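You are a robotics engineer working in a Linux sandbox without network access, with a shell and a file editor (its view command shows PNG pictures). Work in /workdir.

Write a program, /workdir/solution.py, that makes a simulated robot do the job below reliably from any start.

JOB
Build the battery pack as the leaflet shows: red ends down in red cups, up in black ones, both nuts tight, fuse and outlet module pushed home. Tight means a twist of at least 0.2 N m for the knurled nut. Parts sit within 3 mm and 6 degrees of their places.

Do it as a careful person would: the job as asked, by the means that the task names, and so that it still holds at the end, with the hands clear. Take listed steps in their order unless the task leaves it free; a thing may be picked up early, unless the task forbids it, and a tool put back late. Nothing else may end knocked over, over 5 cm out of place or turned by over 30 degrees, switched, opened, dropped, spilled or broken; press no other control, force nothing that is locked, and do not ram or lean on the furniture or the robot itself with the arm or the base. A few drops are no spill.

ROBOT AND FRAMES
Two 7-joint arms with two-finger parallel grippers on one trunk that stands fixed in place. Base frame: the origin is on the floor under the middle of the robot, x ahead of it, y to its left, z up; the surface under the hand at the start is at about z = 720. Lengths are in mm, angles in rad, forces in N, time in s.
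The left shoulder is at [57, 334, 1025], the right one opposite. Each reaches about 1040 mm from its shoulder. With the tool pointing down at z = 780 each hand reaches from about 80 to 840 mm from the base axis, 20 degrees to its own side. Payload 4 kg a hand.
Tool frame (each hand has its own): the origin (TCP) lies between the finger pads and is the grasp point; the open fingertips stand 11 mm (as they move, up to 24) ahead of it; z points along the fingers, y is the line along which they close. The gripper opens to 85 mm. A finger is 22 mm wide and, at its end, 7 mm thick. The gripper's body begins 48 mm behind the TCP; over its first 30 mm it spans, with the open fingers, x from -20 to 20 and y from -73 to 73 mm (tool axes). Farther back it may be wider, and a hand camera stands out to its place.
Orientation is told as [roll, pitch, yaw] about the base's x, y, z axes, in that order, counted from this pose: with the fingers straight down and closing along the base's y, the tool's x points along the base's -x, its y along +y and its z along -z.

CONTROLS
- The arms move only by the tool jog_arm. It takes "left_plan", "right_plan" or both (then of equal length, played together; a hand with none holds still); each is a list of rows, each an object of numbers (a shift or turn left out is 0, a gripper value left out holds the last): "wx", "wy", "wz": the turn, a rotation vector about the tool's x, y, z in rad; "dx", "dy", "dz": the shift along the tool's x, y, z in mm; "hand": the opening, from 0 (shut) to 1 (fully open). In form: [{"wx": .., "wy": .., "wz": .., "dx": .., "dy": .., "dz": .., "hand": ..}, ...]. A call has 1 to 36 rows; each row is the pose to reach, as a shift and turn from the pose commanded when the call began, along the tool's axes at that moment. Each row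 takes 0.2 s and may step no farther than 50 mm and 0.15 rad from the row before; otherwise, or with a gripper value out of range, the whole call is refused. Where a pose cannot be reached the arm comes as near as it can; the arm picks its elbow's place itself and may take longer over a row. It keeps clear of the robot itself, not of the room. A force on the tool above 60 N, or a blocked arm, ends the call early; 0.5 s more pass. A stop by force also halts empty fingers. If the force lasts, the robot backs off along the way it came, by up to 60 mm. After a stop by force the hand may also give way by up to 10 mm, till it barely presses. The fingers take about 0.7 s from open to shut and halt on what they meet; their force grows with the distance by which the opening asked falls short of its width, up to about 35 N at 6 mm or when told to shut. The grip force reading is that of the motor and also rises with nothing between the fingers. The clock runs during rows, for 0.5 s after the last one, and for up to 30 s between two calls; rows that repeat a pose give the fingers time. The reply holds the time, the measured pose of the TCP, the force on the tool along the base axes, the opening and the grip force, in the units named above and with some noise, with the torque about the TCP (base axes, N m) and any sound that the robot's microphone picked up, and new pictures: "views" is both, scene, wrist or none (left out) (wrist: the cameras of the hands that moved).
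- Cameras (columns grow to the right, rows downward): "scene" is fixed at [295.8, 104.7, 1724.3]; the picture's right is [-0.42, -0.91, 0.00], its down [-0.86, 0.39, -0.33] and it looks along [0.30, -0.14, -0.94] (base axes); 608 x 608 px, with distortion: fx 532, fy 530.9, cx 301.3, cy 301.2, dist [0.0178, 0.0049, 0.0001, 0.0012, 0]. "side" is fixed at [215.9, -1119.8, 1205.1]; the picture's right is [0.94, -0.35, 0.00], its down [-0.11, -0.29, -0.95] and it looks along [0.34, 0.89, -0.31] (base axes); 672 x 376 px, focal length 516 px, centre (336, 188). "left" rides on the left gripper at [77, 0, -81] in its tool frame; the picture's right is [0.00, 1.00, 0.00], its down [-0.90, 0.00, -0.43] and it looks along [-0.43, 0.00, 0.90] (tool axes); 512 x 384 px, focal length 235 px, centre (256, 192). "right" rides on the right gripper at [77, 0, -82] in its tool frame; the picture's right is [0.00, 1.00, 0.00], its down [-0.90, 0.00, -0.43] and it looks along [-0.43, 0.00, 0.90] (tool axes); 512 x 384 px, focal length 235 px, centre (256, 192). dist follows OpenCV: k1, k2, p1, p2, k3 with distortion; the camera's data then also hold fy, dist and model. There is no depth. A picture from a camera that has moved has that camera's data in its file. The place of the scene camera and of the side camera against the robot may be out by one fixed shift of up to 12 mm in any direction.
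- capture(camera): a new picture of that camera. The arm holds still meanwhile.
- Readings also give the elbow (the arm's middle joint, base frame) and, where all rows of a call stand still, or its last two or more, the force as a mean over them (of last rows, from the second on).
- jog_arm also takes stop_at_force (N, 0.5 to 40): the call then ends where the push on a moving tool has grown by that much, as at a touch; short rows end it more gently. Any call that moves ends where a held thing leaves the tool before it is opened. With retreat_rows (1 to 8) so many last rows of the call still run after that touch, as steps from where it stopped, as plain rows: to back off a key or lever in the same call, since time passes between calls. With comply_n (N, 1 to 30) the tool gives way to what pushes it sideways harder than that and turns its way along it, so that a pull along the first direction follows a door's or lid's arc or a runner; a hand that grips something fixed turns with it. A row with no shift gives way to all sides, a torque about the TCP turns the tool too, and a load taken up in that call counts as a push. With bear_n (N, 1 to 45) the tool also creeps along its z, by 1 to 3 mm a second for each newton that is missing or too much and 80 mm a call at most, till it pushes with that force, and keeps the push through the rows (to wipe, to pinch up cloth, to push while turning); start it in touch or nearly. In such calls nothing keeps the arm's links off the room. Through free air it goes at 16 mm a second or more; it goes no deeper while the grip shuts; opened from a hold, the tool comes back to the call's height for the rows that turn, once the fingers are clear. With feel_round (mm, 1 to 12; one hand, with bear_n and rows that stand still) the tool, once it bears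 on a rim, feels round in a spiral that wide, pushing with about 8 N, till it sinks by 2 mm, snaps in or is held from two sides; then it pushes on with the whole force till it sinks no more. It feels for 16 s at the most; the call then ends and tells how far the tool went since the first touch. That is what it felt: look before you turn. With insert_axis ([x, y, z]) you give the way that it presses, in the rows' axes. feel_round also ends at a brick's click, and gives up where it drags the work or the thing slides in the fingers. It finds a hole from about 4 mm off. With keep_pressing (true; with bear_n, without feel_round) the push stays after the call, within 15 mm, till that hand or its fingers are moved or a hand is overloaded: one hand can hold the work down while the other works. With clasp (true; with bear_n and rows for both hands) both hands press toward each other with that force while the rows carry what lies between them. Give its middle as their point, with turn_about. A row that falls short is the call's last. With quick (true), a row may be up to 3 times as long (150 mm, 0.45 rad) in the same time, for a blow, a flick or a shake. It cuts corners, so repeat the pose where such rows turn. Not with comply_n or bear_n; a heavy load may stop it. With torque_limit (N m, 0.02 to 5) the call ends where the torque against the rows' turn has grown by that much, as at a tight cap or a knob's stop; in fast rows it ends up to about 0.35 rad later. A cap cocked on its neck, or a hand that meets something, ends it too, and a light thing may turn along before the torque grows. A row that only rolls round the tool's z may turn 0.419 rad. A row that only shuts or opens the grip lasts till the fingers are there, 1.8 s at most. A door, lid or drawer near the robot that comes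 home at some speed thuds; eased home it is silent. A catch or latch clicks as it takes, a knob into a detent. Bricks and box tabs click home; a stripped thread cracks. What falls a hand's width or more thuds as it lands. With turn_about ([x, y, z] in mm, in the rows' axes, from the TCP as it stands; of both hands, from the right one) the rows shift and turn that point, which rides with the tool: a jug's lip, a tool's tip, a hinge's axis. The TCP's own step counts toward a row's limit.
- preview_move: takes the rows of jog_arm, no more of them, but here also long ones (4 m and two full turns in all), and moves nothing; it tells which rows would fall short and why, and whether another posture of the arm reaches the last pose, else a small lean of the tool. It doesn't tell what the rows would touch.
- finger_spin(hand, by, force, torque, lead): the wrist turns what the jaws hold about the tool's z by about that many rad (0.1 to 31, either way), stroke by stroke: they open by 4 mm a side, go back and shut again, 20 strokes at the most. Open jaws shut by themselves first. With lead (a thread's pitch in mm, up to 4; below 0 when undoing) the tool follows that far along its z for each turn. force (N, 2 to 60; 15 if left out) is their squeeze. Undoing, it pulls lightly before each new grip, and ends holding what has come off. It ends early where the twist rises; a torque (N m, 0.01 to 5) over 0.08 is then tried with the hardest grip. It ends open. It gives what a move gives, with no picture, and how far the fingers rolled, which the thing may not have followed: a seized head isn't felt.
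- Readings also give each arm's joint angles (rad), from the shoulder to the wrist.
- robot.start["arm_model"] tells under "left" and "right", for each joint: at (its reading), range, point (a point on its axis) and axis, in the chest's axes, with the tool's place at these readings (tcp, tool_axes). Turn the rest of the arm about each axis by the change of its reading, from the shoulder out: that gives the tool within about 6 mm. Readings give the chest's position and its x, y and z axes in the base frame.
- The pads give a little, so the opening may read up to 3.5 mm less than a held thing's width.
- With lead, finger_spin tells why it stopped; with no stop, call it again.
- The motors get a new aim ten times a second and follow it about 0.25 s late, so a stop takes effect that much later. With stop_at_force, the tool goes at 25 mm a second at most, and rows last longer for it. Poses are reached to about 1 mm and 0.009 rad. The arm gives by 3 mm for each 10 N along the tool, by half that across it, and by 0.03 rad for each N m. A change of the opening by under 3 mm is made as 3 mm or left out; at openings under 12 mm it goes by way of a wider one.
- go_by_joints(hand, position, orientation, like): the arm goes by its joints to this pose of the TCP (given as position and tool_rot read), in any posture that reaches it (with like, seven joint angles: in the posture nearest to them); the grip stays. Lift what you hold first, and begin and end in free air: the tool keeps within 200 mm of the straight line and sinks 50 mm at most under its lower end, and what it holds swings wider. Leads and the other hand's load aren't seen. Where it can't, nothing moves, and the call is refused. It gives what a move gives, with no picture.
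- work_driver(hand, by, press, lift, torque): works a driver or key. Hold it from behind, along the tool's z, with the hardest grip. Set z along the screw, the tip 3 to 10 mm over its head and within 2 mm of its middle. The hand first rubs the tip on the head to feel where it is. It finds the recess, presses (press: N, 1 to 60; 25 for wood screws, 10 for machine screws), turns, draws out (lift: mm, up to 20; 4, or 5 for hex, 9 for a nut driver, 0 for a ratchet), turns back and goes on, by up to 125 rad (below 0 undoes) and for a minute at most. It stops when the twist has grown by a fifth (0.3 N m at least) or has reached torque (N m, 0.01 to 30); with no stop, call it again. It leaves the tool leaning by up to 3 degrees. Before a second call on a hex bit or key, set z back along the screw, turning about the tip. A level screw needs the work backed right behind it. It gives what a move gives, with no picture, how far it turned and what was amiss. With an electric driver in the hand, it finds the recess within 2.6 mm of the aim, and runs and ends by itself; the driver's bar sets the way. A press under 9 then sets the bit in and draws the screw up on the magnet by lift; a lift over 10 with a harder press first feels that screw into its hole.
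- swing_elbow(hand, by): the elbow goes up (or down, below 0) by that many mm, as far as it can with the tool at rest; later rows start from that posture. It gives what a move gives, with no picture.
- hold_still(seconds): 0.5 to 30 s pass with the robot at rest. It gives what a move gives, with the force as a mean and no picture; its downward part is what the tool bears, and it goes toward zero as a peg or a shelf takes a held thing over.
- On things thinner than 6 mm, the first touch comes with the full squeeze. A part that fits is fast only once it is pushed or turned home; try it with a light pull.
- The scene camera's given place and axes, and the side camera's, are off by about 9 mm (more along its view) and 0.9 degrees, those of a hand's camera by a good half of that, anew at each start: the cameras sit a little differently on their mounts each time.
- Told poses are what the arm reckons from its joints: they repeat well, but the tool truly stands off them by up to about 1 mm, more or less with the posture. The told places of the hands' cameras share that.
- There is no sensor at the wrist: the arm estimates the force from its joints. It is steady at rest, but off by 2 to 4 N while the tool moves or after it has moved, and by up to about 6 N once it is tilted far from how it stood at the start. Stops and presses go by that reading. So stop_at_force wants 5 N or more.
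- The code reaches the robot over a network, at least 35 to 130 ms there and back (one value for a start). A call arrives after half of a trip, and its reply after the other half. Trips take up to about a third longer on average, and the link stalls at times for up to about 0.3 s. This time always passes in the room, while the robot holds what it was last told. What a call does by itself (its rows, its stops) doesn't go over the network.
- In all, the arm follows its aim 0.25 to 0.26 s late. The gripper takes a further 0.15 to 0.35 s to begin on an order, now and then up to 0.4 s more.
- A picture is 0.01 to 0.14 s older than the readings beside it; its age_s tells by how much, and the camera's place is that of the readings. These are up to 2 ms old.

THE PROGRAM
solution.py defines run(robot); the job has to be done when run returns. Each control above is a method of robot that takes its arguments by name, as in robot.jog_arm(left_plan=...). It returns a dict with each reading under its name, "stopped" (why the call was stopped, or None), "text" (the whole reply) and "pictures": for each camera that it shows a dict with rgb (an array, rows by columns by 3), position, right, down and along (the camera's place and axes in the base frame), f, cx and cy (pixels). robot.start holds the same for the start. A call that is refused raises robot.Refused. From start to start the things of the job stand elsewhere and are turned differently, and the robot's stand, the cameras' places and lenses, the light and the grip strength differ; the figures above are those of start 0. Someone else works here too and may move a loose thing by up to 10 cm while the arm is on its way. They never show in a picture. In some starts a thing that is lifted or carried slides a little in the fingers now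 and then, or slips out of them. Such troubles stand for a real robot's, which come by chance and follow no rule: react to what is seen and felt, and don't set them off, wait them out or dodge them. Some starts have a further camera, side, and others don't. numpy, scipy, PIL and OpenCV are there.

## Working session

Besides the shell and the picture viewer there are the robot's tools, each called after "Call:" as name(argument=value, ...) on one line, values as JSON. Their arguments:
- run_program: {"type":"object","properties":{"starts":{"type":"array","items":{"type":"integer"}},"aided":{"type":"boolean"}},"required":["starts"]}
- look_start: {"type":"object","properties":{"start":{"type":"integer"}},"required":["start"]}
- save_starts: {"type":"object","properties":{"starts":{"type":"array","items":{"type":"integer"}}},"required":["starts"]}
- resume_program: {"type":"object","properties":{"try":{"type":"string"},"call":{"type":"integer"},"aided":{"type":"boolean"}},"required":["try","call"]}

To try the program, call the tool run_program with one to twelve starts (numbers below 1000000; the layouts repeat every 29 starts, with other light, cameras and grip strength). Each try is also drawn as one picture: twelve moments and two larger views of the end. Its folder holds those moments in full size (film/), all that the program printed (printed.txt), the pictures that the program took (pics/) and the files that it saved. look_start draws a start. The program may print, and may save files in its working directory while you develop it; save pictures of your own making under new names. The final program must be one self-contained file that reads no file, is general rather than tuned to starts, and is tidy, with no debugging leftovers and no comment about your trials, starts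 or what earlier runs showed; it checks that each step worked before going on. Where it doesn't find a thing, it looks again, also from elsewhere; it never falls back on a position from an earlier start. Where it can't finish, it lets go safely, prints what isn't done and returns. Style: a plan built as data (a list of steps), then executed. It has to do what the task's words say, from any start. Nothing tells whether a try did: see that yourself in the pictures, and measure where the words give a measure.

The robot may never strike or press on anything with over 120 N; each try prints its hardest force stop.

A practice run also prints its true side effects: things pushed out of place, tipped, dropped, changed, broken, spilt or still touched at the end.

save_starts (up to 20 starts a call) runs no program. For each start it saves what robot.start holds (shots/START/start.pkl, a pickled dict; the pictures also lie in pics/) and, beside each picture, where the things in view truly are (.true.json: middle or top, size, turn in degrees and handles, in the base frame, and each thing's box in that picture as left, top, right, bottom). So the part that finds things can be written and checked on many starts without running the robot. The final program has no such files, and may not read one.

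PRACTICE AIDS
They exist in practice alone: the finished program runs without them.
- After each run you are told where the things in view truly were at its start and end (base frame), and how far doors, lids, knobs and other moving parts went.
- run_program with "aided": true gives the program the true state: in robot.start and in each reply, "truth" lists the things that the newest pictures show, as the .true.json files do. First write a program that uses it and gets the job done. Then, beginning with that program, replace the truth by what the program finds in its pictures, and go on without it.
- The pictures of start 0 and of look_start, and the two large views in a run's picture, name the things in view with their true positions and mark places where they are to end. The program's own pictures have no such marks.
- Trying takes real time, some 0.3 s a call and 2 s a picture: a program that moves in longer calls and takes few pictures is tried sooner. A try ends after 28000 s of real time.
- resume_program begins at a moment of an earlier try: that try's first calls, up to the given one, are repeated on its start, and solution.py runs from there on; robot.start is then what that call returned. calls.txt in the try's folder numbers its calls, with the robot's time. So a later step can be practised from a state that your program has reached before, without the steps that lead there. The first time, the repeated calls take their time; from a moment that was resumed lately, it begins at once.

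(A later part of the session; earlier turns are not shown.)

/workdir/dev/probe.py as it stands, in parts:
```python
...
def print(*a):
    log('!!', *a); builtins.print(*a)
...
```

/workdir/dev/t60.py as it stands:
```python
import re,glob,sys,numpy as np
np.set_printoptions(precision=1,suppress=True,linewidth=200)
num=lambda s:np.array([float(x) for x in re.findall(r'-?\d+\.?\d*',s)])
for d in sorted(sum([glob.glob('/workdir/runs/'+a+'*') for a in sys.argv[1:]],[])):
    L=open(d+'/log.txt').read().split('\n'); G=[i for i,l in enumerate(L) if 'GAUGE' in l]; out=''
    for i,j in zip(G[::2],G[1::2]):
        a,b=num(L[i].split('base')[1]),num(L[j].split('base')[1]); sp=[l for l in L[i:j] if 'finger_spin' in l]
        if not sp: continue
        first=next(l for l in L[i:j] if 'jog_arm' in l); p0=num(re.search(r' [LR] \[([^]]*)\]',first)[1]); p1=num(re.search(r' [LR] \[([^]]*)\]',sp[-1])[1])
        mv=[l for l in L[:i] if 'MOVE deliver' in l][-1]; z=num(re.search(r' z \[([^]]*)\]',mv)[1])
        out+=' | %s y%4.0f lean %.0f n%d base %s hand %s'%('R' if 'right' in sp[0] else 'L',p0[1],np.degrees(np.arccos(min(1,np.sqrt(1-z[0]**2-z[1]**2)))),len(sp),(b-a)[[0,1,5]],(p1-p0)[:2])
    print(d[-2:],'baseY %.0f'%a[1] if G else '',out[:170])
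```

Call:
run_program(starts=[80,81,82,83,84,85,86,108,117,118])

```text
start 80: the program ran to its end; ended at 1596 s after 926 calls; force stops 0; side effects: none; picture: runs/024_start80/film.png
truly, at the start (base frame, mm): lithium cell middle [654.0, 164.0, 764.0], turned -177.0 degrees; lithium cell middle [498.0, 252.0, 764.0], turned 25.0 degrees; lithium cell middle [520.0, 197.0, 764.0], turned -76.0 degrees; lithium cell middle [665.0, 64.0, 764.0], turned 165.0 degrees; lithium cell middle [605.0, 343.0, 729.0], turned 176.0 degrees; lithium cell middle [670.0, 268.0, 764.0], turned -170.0 degrees; lithium cell middle [762.0, 280.0, 764.0], turned -60.0 degrees; lithium cell middle [602.0, -142.0, 764.0], turned 13.0 degrees; spacer sleeve middle [738.0, 103.0, 760.0], turned -117.0 degrees; spacer sleeve middle [596.0, 247.0, 760.0], turned -116.0 degrees; cell holder middle [550.0, 40.0, 750.0], turned -90.0 degrees; red link middle [770.0, -250.0, 737.0], turned -90.0 degrees; blue link middle [579.0, -296.0, 737.0], turned -81.0 degrees; black link middle [745.0, -342.0, 737.0], turned 164.0 degrees; protection board middle [670.0, -350.0, 752.0], turned -90.0 degrees; knurled nut middle [550.0, -120.0, 739.0], turned -90.0 degrees
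truly, at the end (base frame, mm): lithium cell middle [738.0, -104.0, 773.0], turned 138.0 degrees; lithium cell middle [702.0, -77.0, 773.0], turned 35.0 degrees; lithium cell middle [702.0, -104.0, 773.0], turned -91.0 degrees; lithium cell middle [702.0, -50.0, 773.0], turned 135.0 degrees; lithium cell middle [702.0, -131.0, 773.0], turned 130.0 degrees; lithium cell middle [738.0, -77.0, 773.0], turned -116.0 degrees; lithium cell middle [738.0, -131.0, 773.0], turned 136.0 degrees; lithium cell middle [738.0, -50.0, 773.0], turned 74.0 degrees; spacer sleeve middle [720.0, -13.0, 769.0], turned -163.0 degrees; spacer sleeve middle [720.0, -168.0, 769.0], turned -131.0 degrees; cell holder middle [719.0, -90.0, 806.0], turned -90.0 degrees; red link middle [720.0, -50.0, 811.0], turned -90.0 degrees; blue link middle [719.0, -90.0, 811.0], turned 90.0 degrees; black link middle [719.0, -131.0, 811.0], turned -90.0 degrees; protection board middle [719.0, -91.0, 828.0], turned -90.0 degrees; knurled nut middle [720.0, -168.0, 829.0], turned -129.0 degrees
sleeve 2: the sleeve may have slid in the fingers
fuse: the part slipped out of the fingers
fuse: the fuse is not seen in its place
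fuse: no way was found to fit the fuse
fuse: no way was found to fit the fuse
fuse: no way was found to fit the fuse
fuse: no way was found to fit the fuse
fuse: no way was found to fit the fuse
fuse: no way was found to fit the fuse
fuse: no way was found to fit the fuse
fuse: no way was found to fit the fuse
fuse: no way was found to fit the fuse
fuse: no way was found to fit the fuse
fuse: no way was found to fit the fuse
fuse: no way was found to fit the fuse
fuse: no way was found to fit the fuse
Not done: fuse; outlet module
END t1596 calls 926

start 81: the program ran to its end; ended at 1313 s after 593 calls; force stops 0; side effects: none; picture: runs/024_start81/film.png
truly, at the start (base frame, mm): lithium cell middle [650.0, 110.0, 764.0], turned 103.0 degrees; lithium cell middle [688.0, 343.0, 729.0], turned 4.0 degrees; lithium cell middle [625.0, 274.0, 764.0], turned 39.0 degrees; lithium cell middle [796.0, -109.0, 764.0], turned 3.0 degrees; lithium cell middle [526.0, 179.0, 764.0], turned -104.0 degrees; lithium cell middle [524.0, 244.0, 764.0], turned -66.0 degrees; lithium cell middle [621.0, 222.0, 764.0], turned 5.0 degrees; lithium cell middle [741.0, 70.0, 764.0], turned -81.0 degrees; spacer sleeve middle [814.0, 182.0, 760.0], turned -85.0 degrees; spacer sleeve middle [624.0, 169.0, 760.0], turned -75.0 degrees; cell holder middle [550.0, 40.0, 750.0], turned -90.0 degrees; red link middle [770.0, -250.0, 737.0], turned -90.0 degrees; blue link middle [771.0, -340.0, 737.0], turned 147.0 degrees; black link middle [612.0, -388.0, 737.0], turned -6.0 degrees; protection board middle [670.0, -350.0, 752.0], turned -90.0 degrees; knurled nut middle [534.0, -415.0, 739.0], turned 60.0 degrees
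truly, at the end (base frame, mm): lithium cell middle [736.0, -106.0, 773.0], turned 66.0 degrees; lithium cell middle [697.0, -128.0, 773.0], turned -10.0 degrees; lithium cell middle [738.0, -79.0, 773.0], turned 29.0 degrees; lithium cell middle [742.0, -53.0, 773.0], turned 57.0 degrees; lithium cell middle [700.0, -101.0, 773.0], turned -125.0 degrees; lithium cell middle [703.0, -75.0, 773.0], turned 150.0 degrees; lithium cell middle [733.0, -132.0, 773.0], turned 62.0 degrees; lithium cell middle [706.0, -48.0, 773.0], turned -103.0 degrees; spacer sleeve middle [710.0, -168.0, 769.0], turned -92.0 degrees; spacer sleeve middle [728.0, -13.0, 769.0], turned -130.0 degrees; cell holder middle [719.0, -90.0, 806.0], turned -97.0 degrees; red link middle [724.0, -50.0, 811.0], turned -97.0 degrees; blue link middle [720.0, -90.0, 811.0], turned -97.0 degrees; black link middle [715.0, -131.0, 811.0], turned 83.0 degrees; protection board middle [720.0, -90.0, 828.0], turned -97.0 degrees; knurled nut middle [710.0, -168.0, 829.0], turned 36.0 degrees
nut 2: the nut is not where it was
outlet module: the outlet may have slid in the fingers
END t1313 calls 593

start 82: the program ran to its end; ended at 1175 s after 606 calls; force stops 0; side effects: none; picture: runs/024_start82/film.png
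truly, at the start (base frame, mm): lithium cell middle [754.0, 342.0, 764.0], turned 50.0 degrees; lithium cell middle [649.0, 281.0, 764.0], turned -7.0 degrees; lithium cell middle [715.0, 376.0, 764.0], turned -174.0 degrees; lithium cell middle [601.0, -7.0, 764.0], turned 96.0 degrees; lithium cell middle [812.0, 253.0, 764.0], turned -94.0 degrees; lithium cell middle [869.0, 402.0, 729.0], turned 87.0 degrees; lithium cell middle [564.0, 395.0, 764.0], turned 102.0 degrees; lithium cell middle [610.0, 62.0, 764.0], turned -168.0 degrees; spacer sleeve middle [660.0, 347.0, 760.0], turned -174.0 degrees; spacer sleeve middle [535.0, 314.0, 760.0], turned -9.0 degrees; cell holder middle [550.0, 140.0, 750.0], turned -90.0 degrees; red link middle [754.0, -130.0, 737.0], turned -82.0 degrees; blue link middle [743.0, -275.0, 737.0], turned -176.0 degrees; black link middle [616.0, -114.0, 737.0], turned -131.0 degrees; protection board middle [670.0, -250.0, 752.0], turned -90.0 degrees; knurled nut middle [513.0, -33.0, 739.0], turned -167.0 degrees
truly, at the end (base frame, mm): lithium cell middle [741.0, 50.0, 773.0], turned -11.0 degrees; lithium cell middle [739.0, 23.0, 773.0], turned 80.0 degrees; lithium cell middle [703.0, -3.0, 773.0], turned 155.0 degrees; lithium cell middle [704.0, 51.0, 773.0], turned 154.0 degrees; lithium cell middle [738.0, -31.0, 773.0], turned 168.0 degrees; lithium cell middle [702.0, -29.0, 773.0], turned 127.0 degrees; lithium cell middle [703.0, 24.0, 773.0], turned -37.0 degrees; lithium cell middle [739.0, -4.0, 773.0], turned -170.0 degrees; spacer sleeve middle [723.0, 88.0, 769.0], turned 124.0 degrees; spacer sleeve middle [719.0, -68.0, 769.0], turned -86.0 degrees; cell holder middle [721.0, 11.0, 806.0], turned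 88.0 degrees; red link middle [722.0, 51.0, 811.0], turned -92.0 degrees; blue link middle [722.0, 11.0, 811.0], turned -92.0 degrees; black link middle [720.0, -30.0, 811.0], turned -92.0 degrees; protection board middle [721.0, 10.0, 828.0], turned -92.0 degrees; knurled nut middle [723.0, 88.0, 829.0], turned -164.0 degrees
cell 4, red end down: the cell may have slid in the fingers
red link: the red link may have slid in the fingers
fuse: the fuse may have slid in the fingers
fuse: the fuse may have slid in the fingers
fuse: the fuse may have slid in the fingers
END t1175 calls 606

start 83: the program ran to its end; ended at 1283 s after 573 calls; force stops 0; side effects: none; picture: runs/024_start83/film.png
truly, at the start (base frame, mm): lithium cell middle [644.0, 133.0, 764.0], turned -89.0 degrees; lithium cell middle [555.0, 158.0, 764.0], turned -180.0 degrees; lithium cell middle [512.0, 238.0, 764.0], turned 143.0 degrees; lithium cell middle [629.0, -133.0, 764.0], turned -162.0 degrees; lithium cell middle [597.0, 297.0, 764.0], turned 123.0 degrees; lithium cell middle [504.0, 342.0, 729.0], turned 0.0 degrees; lithium cell middle [868.0, 212.0, 729.0], turned -90.0 degrees; lithium cell middle [862.0, 83.0, 752.0], turned 40.0 degrees; spacer sleeve middle [728.0, 230.0, 760.0], turned 166.0 degrees; spacer sleeve middle [609.0, 109.0, 760.0], turned 152.0 degrees; cell holder middle [550.0, 40.0, 750.0], turned -90.0 degrees; red link middle [606.0, -256.0, 737.0], turned -26.0 degrees; blue link middle [770.0, -302.0, 737.0], turned -90.0 degrees; black link middle [779.0, -375.0, 737.0], turned 41.0 degrees; protection board middle [670.0, -350.0, 752.0], turned -90.0 degrees; knurled nut middle [550.0, -120.0, 739.0], turned -90.0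 degrees
truly, at the end (base frame, mm): lithium cell middle [710.0, -44.0, 773.0], turned -139.0 degrees; lithium cell middle [742.0, -100.0, 773.0], turned 130.0 degrees; lithium cell middle [708.0, -71.0, 773.0], turned -57.0 degrees; lithium cell middle [746.0, -47.0, 773.0], turned -105.0 degrees; lithium cell middle [706.0, -98.0, 773.0], turned 90.0 degrees; lithium cell middle [743.0, -73.0, 773.0], turned -143.0 degrees; lithium cell middle [704.0, -124.0, 773.0], turned 142.0 degrees; lithium cell middle [740.0, -127.0, 773.0], turned 31.0 degrees; spacer sleeve middle [731.0, -8.0, 769.0], turned 118.0 degrees; spacer sleeve middle [719.0, -163.0, 769.0], turned 130.0 degrees; cell holder middle [725.0, -85.0, 806.0], turned -94.0 degrees; red link middle [727.0, -45.0, 811.0], turned 86.0 degrees; blue link middle [724.0, -85.0, 811.0], turned -94.0 degrees; black link middle [722.0, -126.0, 811.0], turned 86.0 degrees; protection board middle [725.0, -86.0, 828.0], turned -94.0 degrees; knurled nut middle [730.0, -8.0, 829.0], turned -127.0 degrees
red link: something has been moved
END t1283 calls 573

start 84: the program ran to its end; ended at 1160 s after 616 calls; force stops 0; side effects: none; picture: runs/024_start84/film.png
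truly, at the start (base frame, mm): lithium cell middle [634.0, 264.0, 764.0], turned -4.0 degrees; lithium cell middle [608.0, 312.0, 764.0], turned -157.0 degrees; lithium cell middle [658.0, 352.0, 764.0], turned 19.0 degrees; lithium cell middle [822.0, -85.0, 764.0], turned -31.0 degrees; lithium cell middle [512.0, 298.0, 764.0], turned 63.0 degrees; lithium cell middle [539.0, 224.0, 764.0], turned 71.0 degrees; lithium cell middle [537.0, 350.0, 764.0], turned -173.0 degrees; lithium cell middle [808.0, 13.0, 764.0], turned -135.0 degrees; spacer sleeve middle [637.0, 196.0, 760.0], turned -34.0 degrees; spacer sleeve middle [698.0, 388.0, 727.0], turned 1.0 degrees; cell holder middle [550.0, 90.0, 750.0], turned -90.0 degrees; red link middle [635.0, -142.0, 737.0], turned -51.0 degrees; blue link middle [770.0, -270.0, 737.0], turned -90.0 degrees; black link middle [743.0, -331.0, 737.0], turned -93.0 degrees; protection board middle [670.0, -300.0, 752.0], turned -90.0 degrees; knurled nut middle [550.0, -70.0, 739.0], turned -90.0 degrees
truly, at the end (base frame, mm): lithium cell middle [736.0, -26.0, 773.0], turned 80.0 degrees; lithium cell middle [700.0, 1.0, 773.0], turned -125.0 degrees; lithium cell middle [737.0, -53.0, 773.0], turned -25.0 degrees; lithium cell middle [736.0, 2.0, 773.0], turned 15.0 degrees; lithium cell middle [737.0, -80.0, 773.0], turned 13.0 degrees; lithium cell middle [700.0, -27.0, 773.0], turned -11.0 degrees; lithium cell middle [701.0, -53.0, 773.0], turned 143.0 degrees; lithium cell middle [701.0, -80.0, 773.0], turned 76.0 degrees; spacer sleeve middle [718.0, 39.0, 769.0], turned -80.0 degrees; cell holder middle [719.0, -39.0, 806.0], turned -89.0 degrees; red link middle [718.0, 1.0, 811.0], turned 91.0 degrees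; blue link middle [719.0, -39.0, 811.0], turned -89.0 degrees; black link middle [719.0, -80.0, 811.0], turned 91.0 degrees; protection board middle [719.0, -39.0, 828.0], turned -90.0 degrees; knurled nut middle [717.0, 39.0, 829.0], turned -74.0 degrees; knurled nut middle [720.0, -117.0, 829.0], turned 115.0 degrees
cell 3, red end down: the cell may have slid in the fingers
fuse: the fuse may have slid in the fingers
fuse: the fuse may have slid in the fingers
END t1160 calls 616

start 85: the program ran to its end; ended at 1013 s after 481 calls; force stops 0; side effects: none; picture: runs/024_start85/film.png
truly, at the start (base frame, mm): lithium cell middle [548.0, 187.0, 764.0], turned 134.0 degrees; lithium cell middle [620.0, 209.0, 764.0], turned 71.0 degrees; lithium cell middle [756.0, 115.0, 764.0], turned -35.0 degrees; lithium cell middle [797.0, -112.0, 764.0], turned 49.0 degrees; lithium cell middle [742.0, 169.0, 764.0], turned 108.0 degrees; lithium cell middle [693.0, 184.0, 764.0], turned -177.0 degrees; lithium cell middle [600.0, 255.0, 764.0], turned 18.0 degrees; lithium cell middle [604.0, -206.0, 764.0], turned 18.0 degrees; spacer sleeve middle [620.0, 112.0, 760.0], turned 100.0 degrees; spacer sleeve middle [670.0, 217.0, 760.0], turned -61.0 degrees; cell holder middle [550.0, -10.0, 750.0], turned -90.0 degrees; red link middle [779.0, -292.0, 737.0], turned 57.0 degrees; blue link middle [770.0, -370.0, 737.0], turned -90.0 degrees; black link middle [594.0, -363.0, 737.0], turned -8.0 degrees; protection board middle [670.0, -400.0, 752.0], turned -90.0 degrees; knurled nut middle [550.0, -170.0, 739.0], turned -90.0 degrees
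truly, at the end (base frame, mm): lithium cell middle [701.0, -153.0, 773.0], turned 74.0 degrees; lithium cell middle [738.0, -180.0, 773.0], turned -11.0 degrees; lithium cell middle [738.0, -153.0, 773.0], turned -20.0 degrees; lithium cell middle [702.0, -99.0, 773.0], turned 64.0 degrees; lithium cell middle [738.0, -126.0, 773.0], turned -34.0 degrees; lithium cell middle [702.0, -126.0, 773.0], turned -123.0 degrees; lithium cell middle [702.0, -179.0, 773.0], turned -78.0 degrees; lithium cell middle [738.0, -100.0, 773.0], turned 94.0 degrees; spacer sleeve middle [719.0, -218.0, 769.0], turned 83.0 degrees; spacer sleeve middle [720.0, -62.0, 769.0], turned -106.0 degrees; cell holder middle [721.0, -140.0, 806.0], turned -90.0 degrees; red link middle [720.0, -99.0, 811.0], turned 90.0 degrees; blue link middle [721.0, -140.0, 811.0], turned 90.0 degrees; black link middle [720.0, -180.0, 811.0], turned 90.0 degrees; protection board middle [720.0, -139.0, 828.0], turned -90.0 degrees; knurled nut middle [720.0, -62.0, 829.0], turned -123.0 degrees
END t1013 calls 481

start 86: the program ran to its end; ended at 1064 s after 525 calls; force stops 0; side effects: none; picture: runs/024_start86/film.png
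truly, at the start (base frame, mm): lithium cell middle [658.0, 214.0, 764.0], turned 89.0 degrees; lithium cell middle [645.0, 316.0, 764.0], turned -174.0 degrees; lithium cell middle [570.0, 234.0, 764.0], turned 114.0 degrees; lithium cell middle [701.0, 94.0, 764.0], turned -44.0 degrees; lithium cell middle [670.0, 401.0, 729.0], turned -4.0 degrees; lithium cell middle [753.0, 340.0, 764.0], turned 71.0 degrees; lithium cell middle [704.0, 343.0, 764.0], turned -103.0 degrees; lithium cell middle [794.0, -11.0, 764.0], turned -109.0 degrees; spacer sleeve middle [593.0, 335.0, 760.0], turned 101.0 degrees; spacer sleeve middle [816.0, 174.0, 760.0], turned -79.0 degrees; cell holder middle [550.0, 90.0, 750.0], turned -90.0 degrees; red link middle [780.0, -165.0, 737.0], turned 92.0 degrees; blue link middle [754.0, -265.0, 737.0], turned 55.0 degrees; black link middle [770.0, -340.0, 737.0], turned -90.0 degrees; protection board middle [670.0, -300.0, 752.0], turned -90.0 degrees; knurled nut middle [532.0, -126.0, 739.0], turned -12.0 degrees
truly, at the end (base frame, mm): lithium cell middle [737.0, -26.0, 773.0], turned -14.0 degrees; lithium cell middle [701.0, -54.0, 773.0], turned 157.0 degrees; lithium cell middle [701.0, -27.0, 773.0], turned -54.0 degrees; lithium cell middle [737.0, -81.0, 773.0], turned 76.0 degrees; lithium cell middle [702.0, -80.0, 773.0], turned -169.0 degrees; lithium cell middle [700.0, 0.0, 773.0], turned 102.0 degrees; lithium cell middle [737.0, -53.0, 773.0], turned -147.0 degrees; lithium cell middle [736.0, 0.0, 773.0], turned -93.0 degrees; spacer sleeve middle [717.0, 38.0, 769.0], turned 42.0 degrees; spacer sleeve middle [720.0, -118.0, 769.0], turned -80.0 degrees; cell holder middle [719.0, -40.0, 806.0], turned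 -89.0 degrees; red link middle [718.0, 1.0, 811.0], turned 91.0 degrees; blue link middle [719.0, -39.0, 811.0], turned 91.0 degrees; black link middle [720.0, -80.0, 811.0], turned -89.0 degrees; protection board middle [720.0, -40.0, 828.0], turned -89.0 degrees; knurled nut middle [718.0, 38.0, 829.0], turned 40.0 degrees
black link: the black link is not where it was
END t1064 calls 525

start 108: the program ran to its end; ended at 1302 s after 620 calls; force stops 0; side effects: none; picture: runs/024_start108/film.png
truly, at the start (base frame, mm): lithium cell middle [828.0, 234.0, 764.0], turned 122.0 degrees; lithium cell middle [579.0, 212.0, 764.0], turned -179.0 degrees; lithium cell middle [628.0, 158.0, 764.0], turned -107.0 degrees; lithium cell middle [863.0, -90.0, 732.0], turned 135.0 degrees; lithium cell middle [683.0, 218.0, 764.0], turned -47.0 degrees; lithium cell middle [749.0, 297.0, 764.0], turned -10.0 degrees; lithium cell middle [640.0, 324.0, 752.0], turned -100.0 degrees; lithium cell middle [646.0, -102.0, 764.0], turned -9.0 degrees; spacer sleeve middle [743.0, 145.0, 760.0], turned -178.0 degrees; spacer sleeve middle [612.0, 123.0, 760.0], turned -36.0 degrees; cell holder middle [550.0, 40.0, 750.0], turned -90.0 degrees; red link middle [789.0, -274.0, 737.0], turned 142.0 degrees; blue link middle [622.0, -188.0, 737.0], turned -79.0 degrees; black link middle [770.0, -390.0, 737.0], turned -90.0 degrees; protection board middle [670.0, -350.0, 752.0], turned -90.0 degrees; knurled nut middle [538.0, -129.0, 739.0], turned 60.0 degrees
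truly, at the end (base frame, mm): lithium cell middle [739.0, -130.0, 773.0], turned -48.0 degrees; lithium cell middle [703.0, -75.0, 773.0], turned -123.0 degrees; lithium cell middle [704.0, -48.0, 773.0], turned -153.0 degrees; lithium cell middle [703.0, -129.0, 773.0], turned -55.0 degrees; lithium cell middle [739.0, -75.0, 773.0], turned 121.0 degrees; lithium cell middle [703.0, -102.0, 773.0], turned -56.0 degrees; lithium cell middle [739.0, -103.0, 773.0], turned -161.0 degrees; lithium cell middle [740.0, -49.0, 773.0], turned 50.0 degrees; spacer sleeve middle [722.0, -10.0, 769.0], turned 141.0 degrees; spacer sleeve middle [720.0, -167.0, 769.0], turned -52.0 degrees; cell holder middle [722.0, -89.0, 806.0], turned -91.0 degrees; red link middle [722.0, -48.0, 811.0], turned -91.0 degrees; blue link middle [722.0, -89.0, 811.0], turned 89.0 degrees; black link middle [721.0, -129.0, 811.0], turned 89.0 degrees; protection board middle [722.0, -88.0, 828.0], turned -91.0 degrees; knurled nut middle [722.0, -11.0, 829.0], turned 39.0 degrees
END t1302 calls 620

start 117: the program ran to its end; ended at 1492 s after 724 calls; force stops 0; side effects: none; picture: runs/024_start117/film.png
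truly, at the start (base frame, mm): lithium cell middle [540.0, 287.0, 764.0], turned -154.0 degrees; lithium cell middle [768.0, 280.0, 764.0], turned 167.0 degrees; lithium cell middle [822.0, 269.0, 764.0], turned 157.0 degrees; lithium cell middle [822.0, 64.0, 764.0], turned -80.0 degrees; lithium cell middle [607.0, 123.0, 764.0], turned 90.0 degrees; lithium cell middle [815.0, 110.0, 764.0], turned -86.0 degrees; lithium cell middle [499.0, 267.0, 764.0], turned 44.0 degrees; lithium cell middle [597.0, -136.0, 764.0], turned 113.0 degrees; spacer sleeve middle [676.0, 164.0, 760.0], turned 78.0 degrees; spacer sleeve middle [642.0, 240.0, 760.0], turned 2.0 degrees; cell holder middle [550.0, 40.0, 750.0], turned -90.0 degrees; red link middle [612.0, -193.0, 737.0], turned -83.0 degrees; blue link middle [754.0, -286.0, 737.0], turned -101.0 degrees; black link middle [762.0, -375.0, 737.0], turned -62.0 degrees; protection board middle [670.0, -350.0, 752.0], turned -90.0 degrees; knurled nut middle [531.0, -314.0, 739.0], turned 153.0 degrees
truly, at the end (base frame, mm): lithium cell middle [707.0, -77.0, 773.0], turned -156.0 degrees; lithium cell middle [743.0, -79.0, 773.0], turned -94.0 degrees; lithium cell middle [705.0, -104.0, 773.0], turned 125.0 degrees; lithium cell middle [703.0, -131.0, 773.0], turned 16.0 degrees; lithium cell middle [708.0, -50.0, 773.0], turned 42.0 degrees; lithium cell middle [741.0, -106.0, 773.0], turned -133.0 degrees; lithium cell middle [739.0, -133.0, 773.0], turned 27.0 degrees; lithium cell middle [744.0, -52.0, 773.0], turned 170.0 degrees; spacer sleeve middle [728.0, -14.0, 769.0], turned 30.0 degrees; spacer sleeve middle [719.0, -169.0, 769.0], turned 17.0 degrees; cell holder middle [724.0, -91.0, 806.0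], turned -93.0 degrees; red link middle [727.0, -51.0, 811.0], turned -93.0 degrees; blue link middle [724.0, -91.0, 811.0], turned -93.0 degrees; black link middle [721.0, -131.0, 811.0], turned 86.0 degrees; protection board middle [724.0, -91.0, 828.0], turned -93.0 degrees; knurled nut middle [719.0, -169.0, 829.0], turned 141.0 degrees
cell 3, red end down: the cell may have slid in the fingers
sleeve 2: the part slipped out of the fingers
sleeve 2: the part slipped out of the fingers
sleeve 2: the sleeve may have slid in the fingers
fuse: the fuse may have slid in the fingers
END t1492 calls 724

start 118: the program ran to its end; ended at 1345 s after 692 calls; force stops 0; side effects: none; picture: runs/024_start118/film.png
truly, at the start (base frame, mm): lithium cell middle [753.0, 322.0, 764.0], turned -37.0 degrees; lithium cell middle [497.0, 178.0, 764.0], turned 8.0 degrees; lithium cell middle [633.0, 201.0, 764.0], turned 30.0 degrees; lithium cell middle [846.0, -92.0, 752.0], turned -124.0 degrees; lithium cell middle [697.0, 224.0, 764.0], turned 57.0 degrees; lithium cell middle [637.0, 287.0, 764.0], turned -126.0 degrees; lithium cell middle [810.0, 195.0, 764.0], turned -37.0 degrees; lithium cell middle [663.0, 121.0, 764.0], turned -136.0 degrees; spacer sleeve middle [519.0, 238.0, 760.0], turned 83.0 degrees; spacer sleeve middle [561.0, 352.0, 760.0], turned 64.0 degrees; cell holder middle [550.0, 90.0, 750.0], turned -90.0 degrees; red link middle [721.0, -172.0, 737.0], turned -93.0 degrees; blue link middle [770.0, -270.0, 737.0], turned -90.0 degrees; black link middle [770.0, -340.0, 737.0], turned -90.0 degrees; protection board middle [670.0, -300.0, 752.0], turned -90.0 degrees; knurled nut middle [550.0, -70.0, 739.0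], turned -90.0 degrees
truly, at the end (base frame, mm): lithium cell middle [763.0, -14.0, 773.0], turned -80.0 degrees; lithium cell middle [722.0, -31.0, 773.0], turned -81.0 degrees; lithium cell middle [729.0, -5.0, 773.0], turned 63.0 degrees; lithium cell middle [750.0, -66.0, 773.0], turned -92.0 degrees; lithium cell middle [745.0, -92.0, 773.0], turned 5.0 degrees; lithium cell middle [757.0, -40.0, 773.0], turned -172.0 degrees; lithium cell middle [710.0, -84.0, 773.0], turned 137.0 degrees; lithium cell middle [716.0, -58.0, 773.0], turned -174.0 degrees; spacer sleeve middle [719.0, -125.0, 769.0], turned 40.0 degrees; spacer sleeve middle [754.0, 28.0, 769.0], turned -9.0 degrees; cell holder middle [737.0, -48.0, 806.0], turned -103.0 degrees; red link middle [746.0, -9.0, 811.0], turned -103.0 degrees; blue link middle [738.0, -48.0, 811.0], turned -103.0 degrees; black link middle [728.0, -88.0, 811.0], turned 77.0 degrees; protection board middle [737.0, -48.0, 828.0], turned -104.0 degrees; knurled nut middle [754.0, 27.0, 829.0], turned -112.0 degrees
cell 5, red end up: the part slipped out of the fingers
cell 4, red end down: the cell may have slid in the fingers
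cell 8, red end down: the cell may have slid in the fingers
red link: the red link may have slid in the fingers
nut 1: the nut is not where it was
nut 2: the nut may have slid in the fingers
nut 2: the base is not where it was
END t1345 calls 692
```

```bash
cd /workdir; python dev/t60.py 024; for s in 81 118 83; do echo == $s; grep -A1 "finger_spin\|GAUGE" runs/024_start$s/log.txt | grep -v "follow\|^--\|jog_arm" | sed "s/'force': 15, 'torque': 0.33, 'lead': 1.0//; s/finger_spin//; s/q7.*//" | paste - - | cut -c1-230 | awk 'NR<4 || NR>30' ; done
```

```text
08 baseY -88  | R y -12 lean 6 n38 base [ 0.9  1.4 -1.1] hand [ 2.1 -0.4] | R y-167 lean 0 n3 base [-0.6 -0.   0.1] hand [-0.5  0.1]
17 baseY -90  | R y -13 lean 6 n38 base [ 1.6  0.8 -0.3] hand [2.4 0.9] | R y-169 lean 0 n3 base [-0.5 -0.3  0. ] hand [-0.2 -0.2]
18 baseY -48  | L y  38 lean 4 n3 base [ 0.9  1.4 -0.8] hand [2.8 1.3] | R y-123 lean 0 n3 base [-0.3  0.   0.1] hand [ 0.5 -1.2]
80 baseY -91  | R y -14 lean 6 n38 base [ 0.2  0.2 -0.3] hand [ 0.2 -1. ] | R y-169 lean 0 n3 base [-0.3 -0.3  0.1] hand [-0.2 -0.7]
81 baseY -90  | R y -10 lean 6 n36 base [-0.1  0.3 -0.2] hand [-0.4  0.7] | R y-168 lean 0 n3 base [-0.1  0.1 -0.1] hand [-0.3  0.3]
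82 baseY 11  | L y  87 lean 0 n3 base [ 1.3  0.9 -1.1] hand [0.5 0.8] | R y -67 lean 2 n3 base [-0.  -0.2 -0.1] hand [-0.3 -0.5]
83 baseY -85  | R y -13 lean 6 n37 base [ 5.   4.6 -3.8] hand [1.4 0.5] | R y-163 lean 0 n3 base [-0.2 -0.8  0. ] hand [-0.1 -0.6]
84 baseY -39  | L y  39 lean 4 n15 base [-1.5  2.1  1. ] hand [-2.8  1.2] | R y-117 lean 0 n3 base [-0.1 -0.1 -0. ] hand [-0.4 -0.1]
85 baseY -139  | R y -62 lean 2 n3 base [ 0.   0.8 -0.4] hand [0.1 0.7] | R y-217 lean 0 n3 base [-1.1  0.7 -0. ] hand [-0.2 -1.5]
86 baseY -39  | L y  38 lean 4 n3 base [-1.   0.8  0.6] hand [-1.6  0.8] | R y-118 lean 0 n3 base [-0.1 -0.4 -0.2] hand [-1.2 -0.5]
== 81
   GAUGE 5.50 base [713.9  -87.51 732.     0.    -0.    -2.06]	   #365 t546.3  {'hand': 'right', 'by': 1.13, } R [716.1  -9.9 852.7]  F[-0.2  0.3 -1.3] o38.8 
      >  {'fingers rolled': 1.134, 'strokes': 2} 	   #367 t556.1  {'hand': 'right', 'by': 1.13, } R [716.  -10.  853.3]  F[-0.4 -0.2 -1.9] o38.4 
      >  {'fingers rolled': 1.134, 'strokes': 2} 	   #369 t565.8  {'hand': 'right', 'by': 1.13, } R [716.6  -9.7 853.5]  F[-0.2  0.6 -2.2] o38.0 
      >  {'fingers rolled': 1.134, 'strokes': 2} 	   #425 t846.8  {'hand': 'right', 'by': 1.13, } R [715.5  -9.8 849.2]  F[ 0.3 -0.3 -0.9] o38.4 
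      >  {'fingers rolled': 1.134, 'strokes': 2} 	   #427 t856.8  {'hand': 'right', 'by': 1.13, } R [715.3 -10.  847.6]  F[ 0.7  0.5 -1.3] o39.2 
      >  {'fingers rolled': 1.134, 'strokes': 2} 	   #429 t867.2  {'hand': 'right', 'by': 1.13, } R [715.5  -9.8 846.6]  F[-0.4  1.4 -0.8] o38.4 
      >  {'fingers rolled': 1.134, 'strokes': 2} 	   #431 t877.1  {'hand': 'right', 'by': 1.13, } R [715.9  -9.6 847.9]  F[ 0.8 -0.6 -2.4] o38.8 
      >  {'fingers rolled': 1.134, 'strokes': 2} 	   #433 t896.5  {'hand': 'right', 'by': 1.13, } R [716.8  -9.7 847.7]  F[ 0.5 -0.4 -1.2] o39.2 
      >  {'fingers rolled': 1.134, 'strokes': 2} 	   #435 t911.3  {'hand': 'right', 'by': 1.13, } R [716.3  -9.7 847.8]  F[ 0.5 -0.8 -1.5] o39.2 
      > the twist at the wrist rose to the torque asked for {'fingers rolled': 0.367, 'strokes': 2} 	   GAUGE -0.25 base [713.79 -87.22 732.     0.    -0.    -2.31]
   GAUGE 6.00 base [719.97 -90.15 732.     0.    -0.    -6.69]	   #494 t1055.0  {'hand': 'right', 'by': 31, } R [ 710.8 -167.1  850.7]  F[-1.5  1.3 -2.3] o38.8 
      >  {'fingers rolled': 15.533, 'strokes': 6} 	   #496 t1123.9  {'hand': 'right', 'by': 31, } R [ 710.4 -168.3  848.6]  F[ 0.3  0.6 -1.8] o38.0 
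      >  {'fingers rolled': 15.533, 'strokes': 6} 	   #498 t1170.9  {'hand': 'right', 'by': 31, } R [ 709.9 -168.1  847. ]  F[ 0.  -0.2 -3.5] o38.4 
      > the twist at the wrist rose to the torque asked for {'fingers rolled': 7.226, 'strokes': 5} 	   GAUGE 0.75 base [719.88 -90.08 732.     0.    -0.    -6.75]
== 118
   GAUGE 6.50 base [720.69 -39.98 732.    -0.     0.     0.25]	   #487 t730.7  {'hand': 'left', 'by': 31, } L [721.2  38.6 850.9]  F[ 0.6 -0.5 -0.7] o38.4 
      >  {'fingers rolled': 14.835, 'strokes': 6} 	   #489 t797.2  {'hand': 'left', 'by': 31, } L [721.5  38.5 845.6]  F[ 0.6 -0.4 -0.4] o39.3 
      >  {'fingers rolled': 14.835, 'strokes': 6} 	   #491 t854.6  {'hand': 'left', 'by': 31, } L [722.6  39.3 845.6]  F[-0.6 -1.3 -2. ] o39.3 
== 83
   GAUGE 6.00 base [719.42 -90.14 732.     0.    -0.    -0.06]	   #396 t602.1  {'hand': 'right', 'by': 1.01, } R [719.3 -12.7 852.7]  F[ 0.  -0.7  1.3] o37.8 
      >  {'fingers rolled': 1.012, 'strokes': 1} 	   #398 t611.1  {'hand': 'right', 'by': 1.01, } R [719.  -12.9 852.3]  F[-1.5  1.   0.5] o37.8 
      >  {'fingers rolled': 1.012, 'strokes': 1} 	   #400 t620.1  {'hand': 'right', 'by': 1.01, } R [719.1 -12.6 853.8]  F[ 0.9 -0.6  0.4] o38.2 
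      >  {'fingers rolled': 1.012, 'strokes': 1} 	   #456 t874.4  {'hand': 'right', 'by': 1.01, } R [718.6 -11.4 848.7]  F[ 0.9 -0.9  1.7] o38.2 
      >  {'fingers rolled': 1.012, 'strokes': 1} 	   #458 t883.7  {'hand': 'right', 'by': 1.01, } R [720.1 -10.8 848.5]  F[ 0.5 -1.   0.8] o38.2 
      >  {'fingers rolled': 1.012, 'strokes': 1} 	   #460 t892.9  {'hand': 'right', 'by': 1.01, } R [719.5 -11.2 848.6]  F[1.  0.6 1.4] o38.2 
      >  {'fingers rolled': 1.012, 'strokes': 1} 	   #462 t902.5  {'hand': 'right', 'by': 1.01, } R [720.4 -11.3 847.3]  F[1.4 0.9 0.4] o37.8 
      >  {'fingers rolled': 1.012, 'strokes': 1} 	   #464 t911.2  {'hand': 'right', 'by': 1.01, } R [721.7 -12.4 848.2]  F[0.  0.6 0.7] o38.2 
      >  {'fingers rolled': 1.012, 'strokes': 1} 	   #466 t920.3  {'hand': 'right', 'by': 1.01, } R [721.5 -11.9 849.4]  F[-0.2 -0.3 -0.1] o38.2 
      >  {'fingers rolled': 1.012, 'strokes': 1} 	   #468 t936.5  {'hand': 'right', 'by': 1.01, } R [720.5 -12.9 848. ]  F[0.5 1.  1.2] o37.8 
      > the twist at the wrist rose to the torque asked for {'fingers rolled': 0.454, 'strokes': 2} 	   GAUGE -1.00 base [724.38 -85.54 732.     0.    -0.    -3.9 ]
   GAUGE 6.00 base [724.92 -84.77 732.     0.    -0.    -4.02]	   #494 t1031.2  {'hand': 'right', 'by': 31, } R [ 719.5 -163.1  849.4]  F[1.2 0.1 1.4] o37.8 
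      >  {'fingers rolled': 15.533, 'strokes': 6} 	   #496 t1100.2  {'hand': 'right', 'by': 31, } R [ 719.2 -163.2  849.1]  F[ 1.2 -0.3  0.2] o38.6 
      >  {'fingers rolled': 15.533, 'strokes': 6} 	   #498 t1147.9  {'hand': 'right', 'by': 31, } R [ 719.5 -163.4  846.7]  F[-0.4  0.7  2.1] o37.8 
      > the twist at the wrist rose to the torque asked for {'fingers rolled': 6.789, 'strokes': 5} 	   GAUGE 0.25 base [724.72 -85.52 732.     0.    -0.    -4.02]
```

```bash
cd /workdir; for s in 81 118 117 83; do echo == $s; grep -n "follow base\|^STEP\|!!\|STOCK" runs/024_start$s/log.txt | python -c "
import sys,re
step=''
for l in sys.stdin:
    if 'STEP' in l: step=l.strip(); continue
    if 'follow' in l:
        m=re.search(r'moved \[([^]]*)\] (\S+)',l); v=[float(x) for x in m[1].split()]
        if max(abs(v[0]),abs(v[1]))>1.2 or float(m[2])>.7: print(step,'|',l.strip()[:110])
    else: print(l.strip()[:110])
"; done
```

```text
== 81
11:STOCK missing [] hold[550  40 752] boar[ 670 -350  752] red [ 770 -251  737] blue[ 771 -341  737] blac[ 612
308:STEP holder t369 call 250 | 318:   v71 follow base merit 0.55 moved [0.23 2.18 0.  ] 0.16 err [ 0.2  -0.   -0.67]
408:STEP board t468 call 316 | 417:   v91 follow base merit 0.70 moved [ 1.04 -1.56  0.  ] 0.15 err [ 0.03  0.01 -0.4 ]
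408:STEP board t468 call 316 | 443:   v97 follow base merit 0.65 moved [-0.4   1.88  0.  ] 0.23 err [ 0.03  0.02 -0.42]
445:STEP nut 1 t503 call 340 | 454:   v99 follow base merit 0.53 moved [-0.07 -1.29  0.  ] 0.55 err [ 0.31 -0.02 -1.28]
445:STEP nut 1 t503 call 340 | 469:   v101 follow base merit 0.47 moved [-6.37  2.79  0.  ] 1.94 err [ 0.41 -0.   -1.27]
595:!! nut 2: the nut is not where it was
606:STOCK missing [] fuse[ 853 -268  728]/90 outl[ 827 -437  747] nut[ 572 -374  740]
591:STEP nut 2 t914 call 439 | 630:   v122 follow base merit 0.60 moved [ 6.03 -3.41  0.  ] 4.36 err [ 0.05  0.04 -0.95]
721:!! outlet module: the outlet may have slid in the fingers
== 118
11:STOCK missing [] boar[ 670 -300  752] hold[551  90 752] red [ 721 -172  737] blue[ 771 -270  737] blac[ 770
66:!! cell 5, red end up: the part slipped out of the fingers
77:STOCK missing [] boar[ 670 -300  752] hold[550  90 752] red [ 721 -172  737] blue[ 770 -270  737] blac[ 770
190:!! cell 4, red end down: the cell may have slid in the fingers
273:!! cell 8, red end down: the cell may have slid in the fingers
312:STEP sleeve 1 t399 call 291 | 321:   v83 follow base merit 0.46 moved [ 0.48 -1.47  0.  ] 0.14 err [ 0.19 -0.   -0.77]
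341:STEP sleeve 2 t427 call 309 | 352:   v89 follow base merit 0.72 moved [-0.12  1.59  0.  ] 0.15 err [ 0.86  0.03 -0.23]
394:!! red link: the red link may have slid in the fingers
511:!! nut 1: the nut is not where it was
522:STOCK missing [] fuse[ 549 -235  740]/90 nut[ 790 -132  740] outl[ 893 -236  735]/180 nut[ 574 -161  740]
507:STEP nut 1 t601 call 432 | 563:   v142 follow base merit 0.55 moved [0.9  1.37 0.  ] 0.75 err [ 0.04 -0.   -0.43]
577:!! nut 2: the nut may have slid in the fingers
568:STEP nut 2 t858 call 495 | 624:   v154 follow base merit 0.09 moved [ 6.08 -6.18  0.  ] 1.40 err [-0.   -0.   -0.09]
625:!! nut 2: the base is not where it was
634:STOCK missing [] fuse[ 549 -235  740]/90 outl[ 893 -235  735]/180
== 117
11:STOCK missing [] hold[550  40 752] boar[ 670 -350  752] blue[ 754 -286  737] red [ 612 -193  737] cell[815 
143:!! cell 3, red end down: the cell may have slid in the fingers
314:STEP sleeve 1 t371 call 260 | 323:   v74 follow base merit 0.48 moved [ 0.13 -1.65  0.  ] 0.48 err [ 0.26  0.   -0.56]
345:!! sleeve 2: the part slipped out of the fingers
357:STOCK missing [] hold[551  39 752] boar[ 671 -350  752] blue[ 755 -286  737] red [ 613 -193  737] blac[ 76
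367:!! sleeve 2: the part slipped out of the fingers
378:STOCK missing [] hold[550  40 752] boar[ 671 -350  752] blue[ 754 -286  737] red [ 613 -193  737] blac[ 76
390:!! sleeve 2: the sleeve may have slid in the fingers
548:STEP nut 1 t674 call 472 | 690:   v146 follow base merit 0.55 moved [1.56 0.76 0.  ] 0.32 err [ 0.13  0.05 -0.94]
695:STEP nut 2 t1055 call 572 | 727:   v153 follow base merit 0.54 moved [ 2.7  -1.93  0.  ] 2.56 err [ 0.01  0.05 -1.08]
750:STEP fuse t1288 call 609 | 774:   v162 follow base merit 0.53 moved [ 1.69 -0.01  0.  ] 0.09 err [-1.53  0.   -0.7 ]
777:!! fuse: the fuse may have slid in the fingers
750:STEP fuse t1288 call 609 | 813:   v170 follow base merit 0.53 moved [-1.59  0.    0.  ] 0.05 err [ 0.16 -0.   -1.4 ]
== 83
11:STOCK missing [] hold[551  39 752] boar[ 670 -351  752] red [ 606 -257  737] blue[ 769 -303  737] cell[645 
96:STEP cell 6, red end up t145 call 80 | 105:   v30 follow base merit 0.67 moved [ 1.31 -1.4   0.  ] 0.14 err [ 0.46  0.   -0.69]
279:STEP sleeve 1 t346 call 224 | 288:   v66 follow base merit 0.50 moved [ 0.7  -1.38  0.  ] 0.05 err [ 0.3   0.   -0.67]
300:STEP sleeve 2 t372 call 238 | 309:   v70 follow base merit 0.45 moved [-0.32  1.51  0.  ] 0.13 err [ 0.42  0.03 -0.91]
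333:STEP holder t406 call 258 | 342:   v77 follow base merit 0.49 moved [-1.23  1.3   0.  ] 0.07 err [ 0.17  0.03 -0.62]
372:!! red link: something has been moved
382:STOCK missing [] boar[ 670 -351  752] red [ 606 -257  737] blue[ 770 -304  737] blac[ 778 -377  737] fuse[
474:STEP nut 1 t568 call 374 | 613:   v121 follow base merit 0.43 moved [4.96 4.6  0.  ] 3.84 err [ 0.09  0.01 -0.52]
660:STEP fuse t1150 call 502 | 687:   v135 follow base merit 0.64 moved [ 2.26 -0.73  0.  ] 0.33 err [-0.87  0.01 -0.41]
660:STEP fuse t1150 call 502 | 709:   v138 follow base merit 0.54 moved [-1.53  0.21  0.  ] 0.19 err [ 0.13  0.   -0.92]
```

```bash
cd /workdir; n=$(grep -n "^STEP fuse" runs/024_start80/log.txt | cut -d: -f1); tail -n +$n runs/024_start80/log.txt | grep -v "quick\|swing_elbow" | cut -c1-210 | head -90
```

```text
STEP fuse t1086 call 512
 MOVE fetch right cost 13.0 [ 815.7 -213.9  760.5] z [ 0.46  0.54 -0.71] y [-0.76  0.65 -0.  ] 31.0 0.2s
   v128 follow fuse merit 0.64 moved [-0.79 -1.85  0.  ] 1.36 err [-0.34  0.01 -0.12]
   #517 t1094.4 jog_arm {'stop_at_force': 10} R [ 814.7 -215.5  760.3] r4 e[-0.   0.2  0.1]/0.14 F[1.1 0.3 2.4] o51.1
   #518 t1096.3 jog_arm  R [ 814.6 -215.6  760.4] r1 e[-0.1  0.1  0.2]/0.14 F[-0.4 -0.5  1.4] o32.0
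 MOVE hand_over right cost 6.4 [575.6  83.3 901.6] z [ 0.45  0.77 -0.44] y [ 0.68 -0.62 -0.39] 21.8 0.0s
      > stopped in row 8 (right hand): the held thing left the tool {'heard': 'thud'} 
!! fuse: the part slipped out of the fingers
   #523 t1104.1 jog_arm  R [622.1  25.9 949. ] r3 e[-0.4 -0.2 -0.2]/0.15 F[-0.4 -2.4  1.5] o0.0
STOCK missing [] outl[ 552 -437  747] fuse[660 152 740]/90
 MOVE fetch left cost 5.6 [633.6 149.6 759. ] z [ 0.71  0.05 -0.71] y [ 0.08 -1.   -0.  ] 21.8 0.4s
   v141 follow fuse merit 0.69 moved [0.88 1.01 0.  ] 0.47 err [ 0.07 -0.01 -0.02]
   #557 t1152.2 jog_arm {'stop_at_force': 10} L [634.3 150.5 759.1] r5 e[-0.1 -0.3  0.2]/0.06 F[ 0.  -1.2  2.2] o42.1
   #558 t1154.1 jog_arm  L [634.2 150.7 759. ] r1 e[-0.2 -0.1  0.1]/0.06 F[ 0.  -1.3  2.2] o22.0
 MOVE deliver left cost 1.5 [700.4 -64.2 867.4] z [ 0.71 -0.   -0.71] y [0. 1. 0.] None 0.0s
   v142 load fuse merit 0.62 off [ 0.48 -0.05  0.12  0.19] far 0.74 [-1.34 -0.07  2.03  7.46]
   v142 follow base merit 0.64 moved [0.36 1.09 0.  ] 0.07 err [-1.39  0.01 -0.64]
   #562 t1161.3 jog_arm {'stop_at_force': 10} L [701.1 -63.5 886.2] r4 e[0.4 0.1 0.7]/0.17 F[-0.4 -1.7  2.4] o22.0
   v143 load fuse merit 0.59 off [ 0.33 -0.04  0.08  0.08] far 0.67 [ 0.19 -0.08  0.04  6.1 ]
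   v143 follow base merit 0.59 moved [ 0.44 -0.07  0.  ] 0.20 err [-1.04  0.   -0.47]
   miss 0.15 [ 0.13  0.14 19.66  0.05  0.1  -0.17]
   #564 t1163.5 jog_arm {'stop_at_force': 7.0} L [700.7 -63.7 884.3] r13 e[-0.4 -0.2 23.4]/0.49 F[-1.  -2.2  3. ] o22.0
      > touch
   sink h 17.8 drift [-0.4 -0.2]
   #565 t1176.7 jog_arm {'bear_n': 8, 'feel_round': 3, 'insert_axis': [0.71, 0.0, 0.7]} L [704.7 -56.4 865.1] r1 e[  4.    7.3 -19.2]/4.53 F[ 0.  -2.6  4. ] o22.0
      > stopped in row 1 (left hand): it sank and bears again, or is held from two sides {'the left tool went since the first touch': [3.6, 7.3, -19.0]} 
   #566 t1177.8 jog_arm {'stop_at_force': 7.0} L [704.9 -56.6 864.9] r3 e[ 0.2 -0.2  4. ]/0.31 F[-0.9 -1.8  7.9] o22.0
   #567 t1178.6 jog_arm  L [705.  -56.7 864.9] r1 e[ 0.1 -0.1  1. ]/0.13 F[ 0.2 -2.4  5.1] o22.0
   sink h -1.6 drift [ 0.3 -0.3]
   #568 t1180.7 jog_arm {'stop_at_force': 22.0} L [705.9 -57.5 863.6] r8 e[ 1.  -0.9 14.7]/1.27 F[-5.4 -0.1 22.4] o22.0
   #569 t1181.5 jog_arm  L [705.8 -57.5 863.6] r1 e[-0.1  0.   1. ]/0.14 F[-0.4 -2.   6.9] o22.0
   sink h -2.9 drift [ 0.8 -0.8]
   #570 t1183.3 jog_arm  L [705.6 -57.5 863.6] r1 e[-0.3 -0.   0.6]/0.06 F[-0.2 -2.8  2.7] o36.0
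      >  {'heard': 'thud'} 
   #571 t1184.4 jog_arm  L [706.9 -57.3 904.1] r3 e[ 1.   0.2 -0.9]/0.19 F[-0.3 -3.1  2.4] o36.0
   v144 follow base merit 0.58 moved [-0.38 -0.25  0.  ] 0.13 err [-0.95 -0.   -0.38]
   v144 bears fuse False share 0.83 [0.08 0.  ] [720. -64. 840.]
!! fuse: the fuse is not seen in its place
   #573 t1186.1 jog_arm  L [706.8 -57.1 954.2] r3 e[ 0.5  0.3 -0.4]/0.11 F[-2.3 -2.5  2.4] o36.0
STOCK missing [] outl[ 551 -437  747] fuse[791 -94 740]/90
!! fuse: no way was found to fit the fuse
STOCK missing [] outl[ 552 -437  747] fuse[791 -94 740]/90
!! fuse: no way was found to fit the fuse
STOCK missing [] outl[ 552 -437  747] fuse[791 -94 740]/90
!! fuse: no way was found to fit the fuse
STOCK missing [] outl[ 551 -437  747] fuse[791 -94 740]/90
!! fuse: no way was found to fit the fuse
STOCK missing [] outl[ 552 -437  747] fuse[791 -94 740]/90
!! fuse: no way was found to fit the fuse
STOCK missing [] outl[ 552 -437  747] fuse[791 -94 740]/90
!! fuse: no way was found to fit the fuse
STOCK missing [] outl[ 552 -437  747] fuse[791 -94 740]/90
!! fuse: no way was found to fit the fuse
STOCK missing [] outl[ 551 -437  747] fuse[791 -94 740]/90
!! fuse: no way was found to fit the fuse
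STOCK missing [] outl[ 552 -437  747] fuse[791 -94 740]/90
!! fuse: no way was found to fit the fuse
STOCK missing [] outl[ 551 -437  747] fuse[791 -94 740]/90
!! fuse: no way was found to fit the fuse
STOCK missing [] outl[ 552 -437  747] fuse[791 -94 740]/90
!! fuse: no way was found to fit the fuse
STOCK missing [] outl[ 552 -437  747] fuse[791 -94 740]/90
!! fuse: no way was found to fit the fuse
STOCK missing [] outl[ 551 -437  747] fuse[791 -94 740]/90
!! fuse: no way was found to fit the fuse
!! Not done: fuse; outlet module
END t1596 calls 926
```

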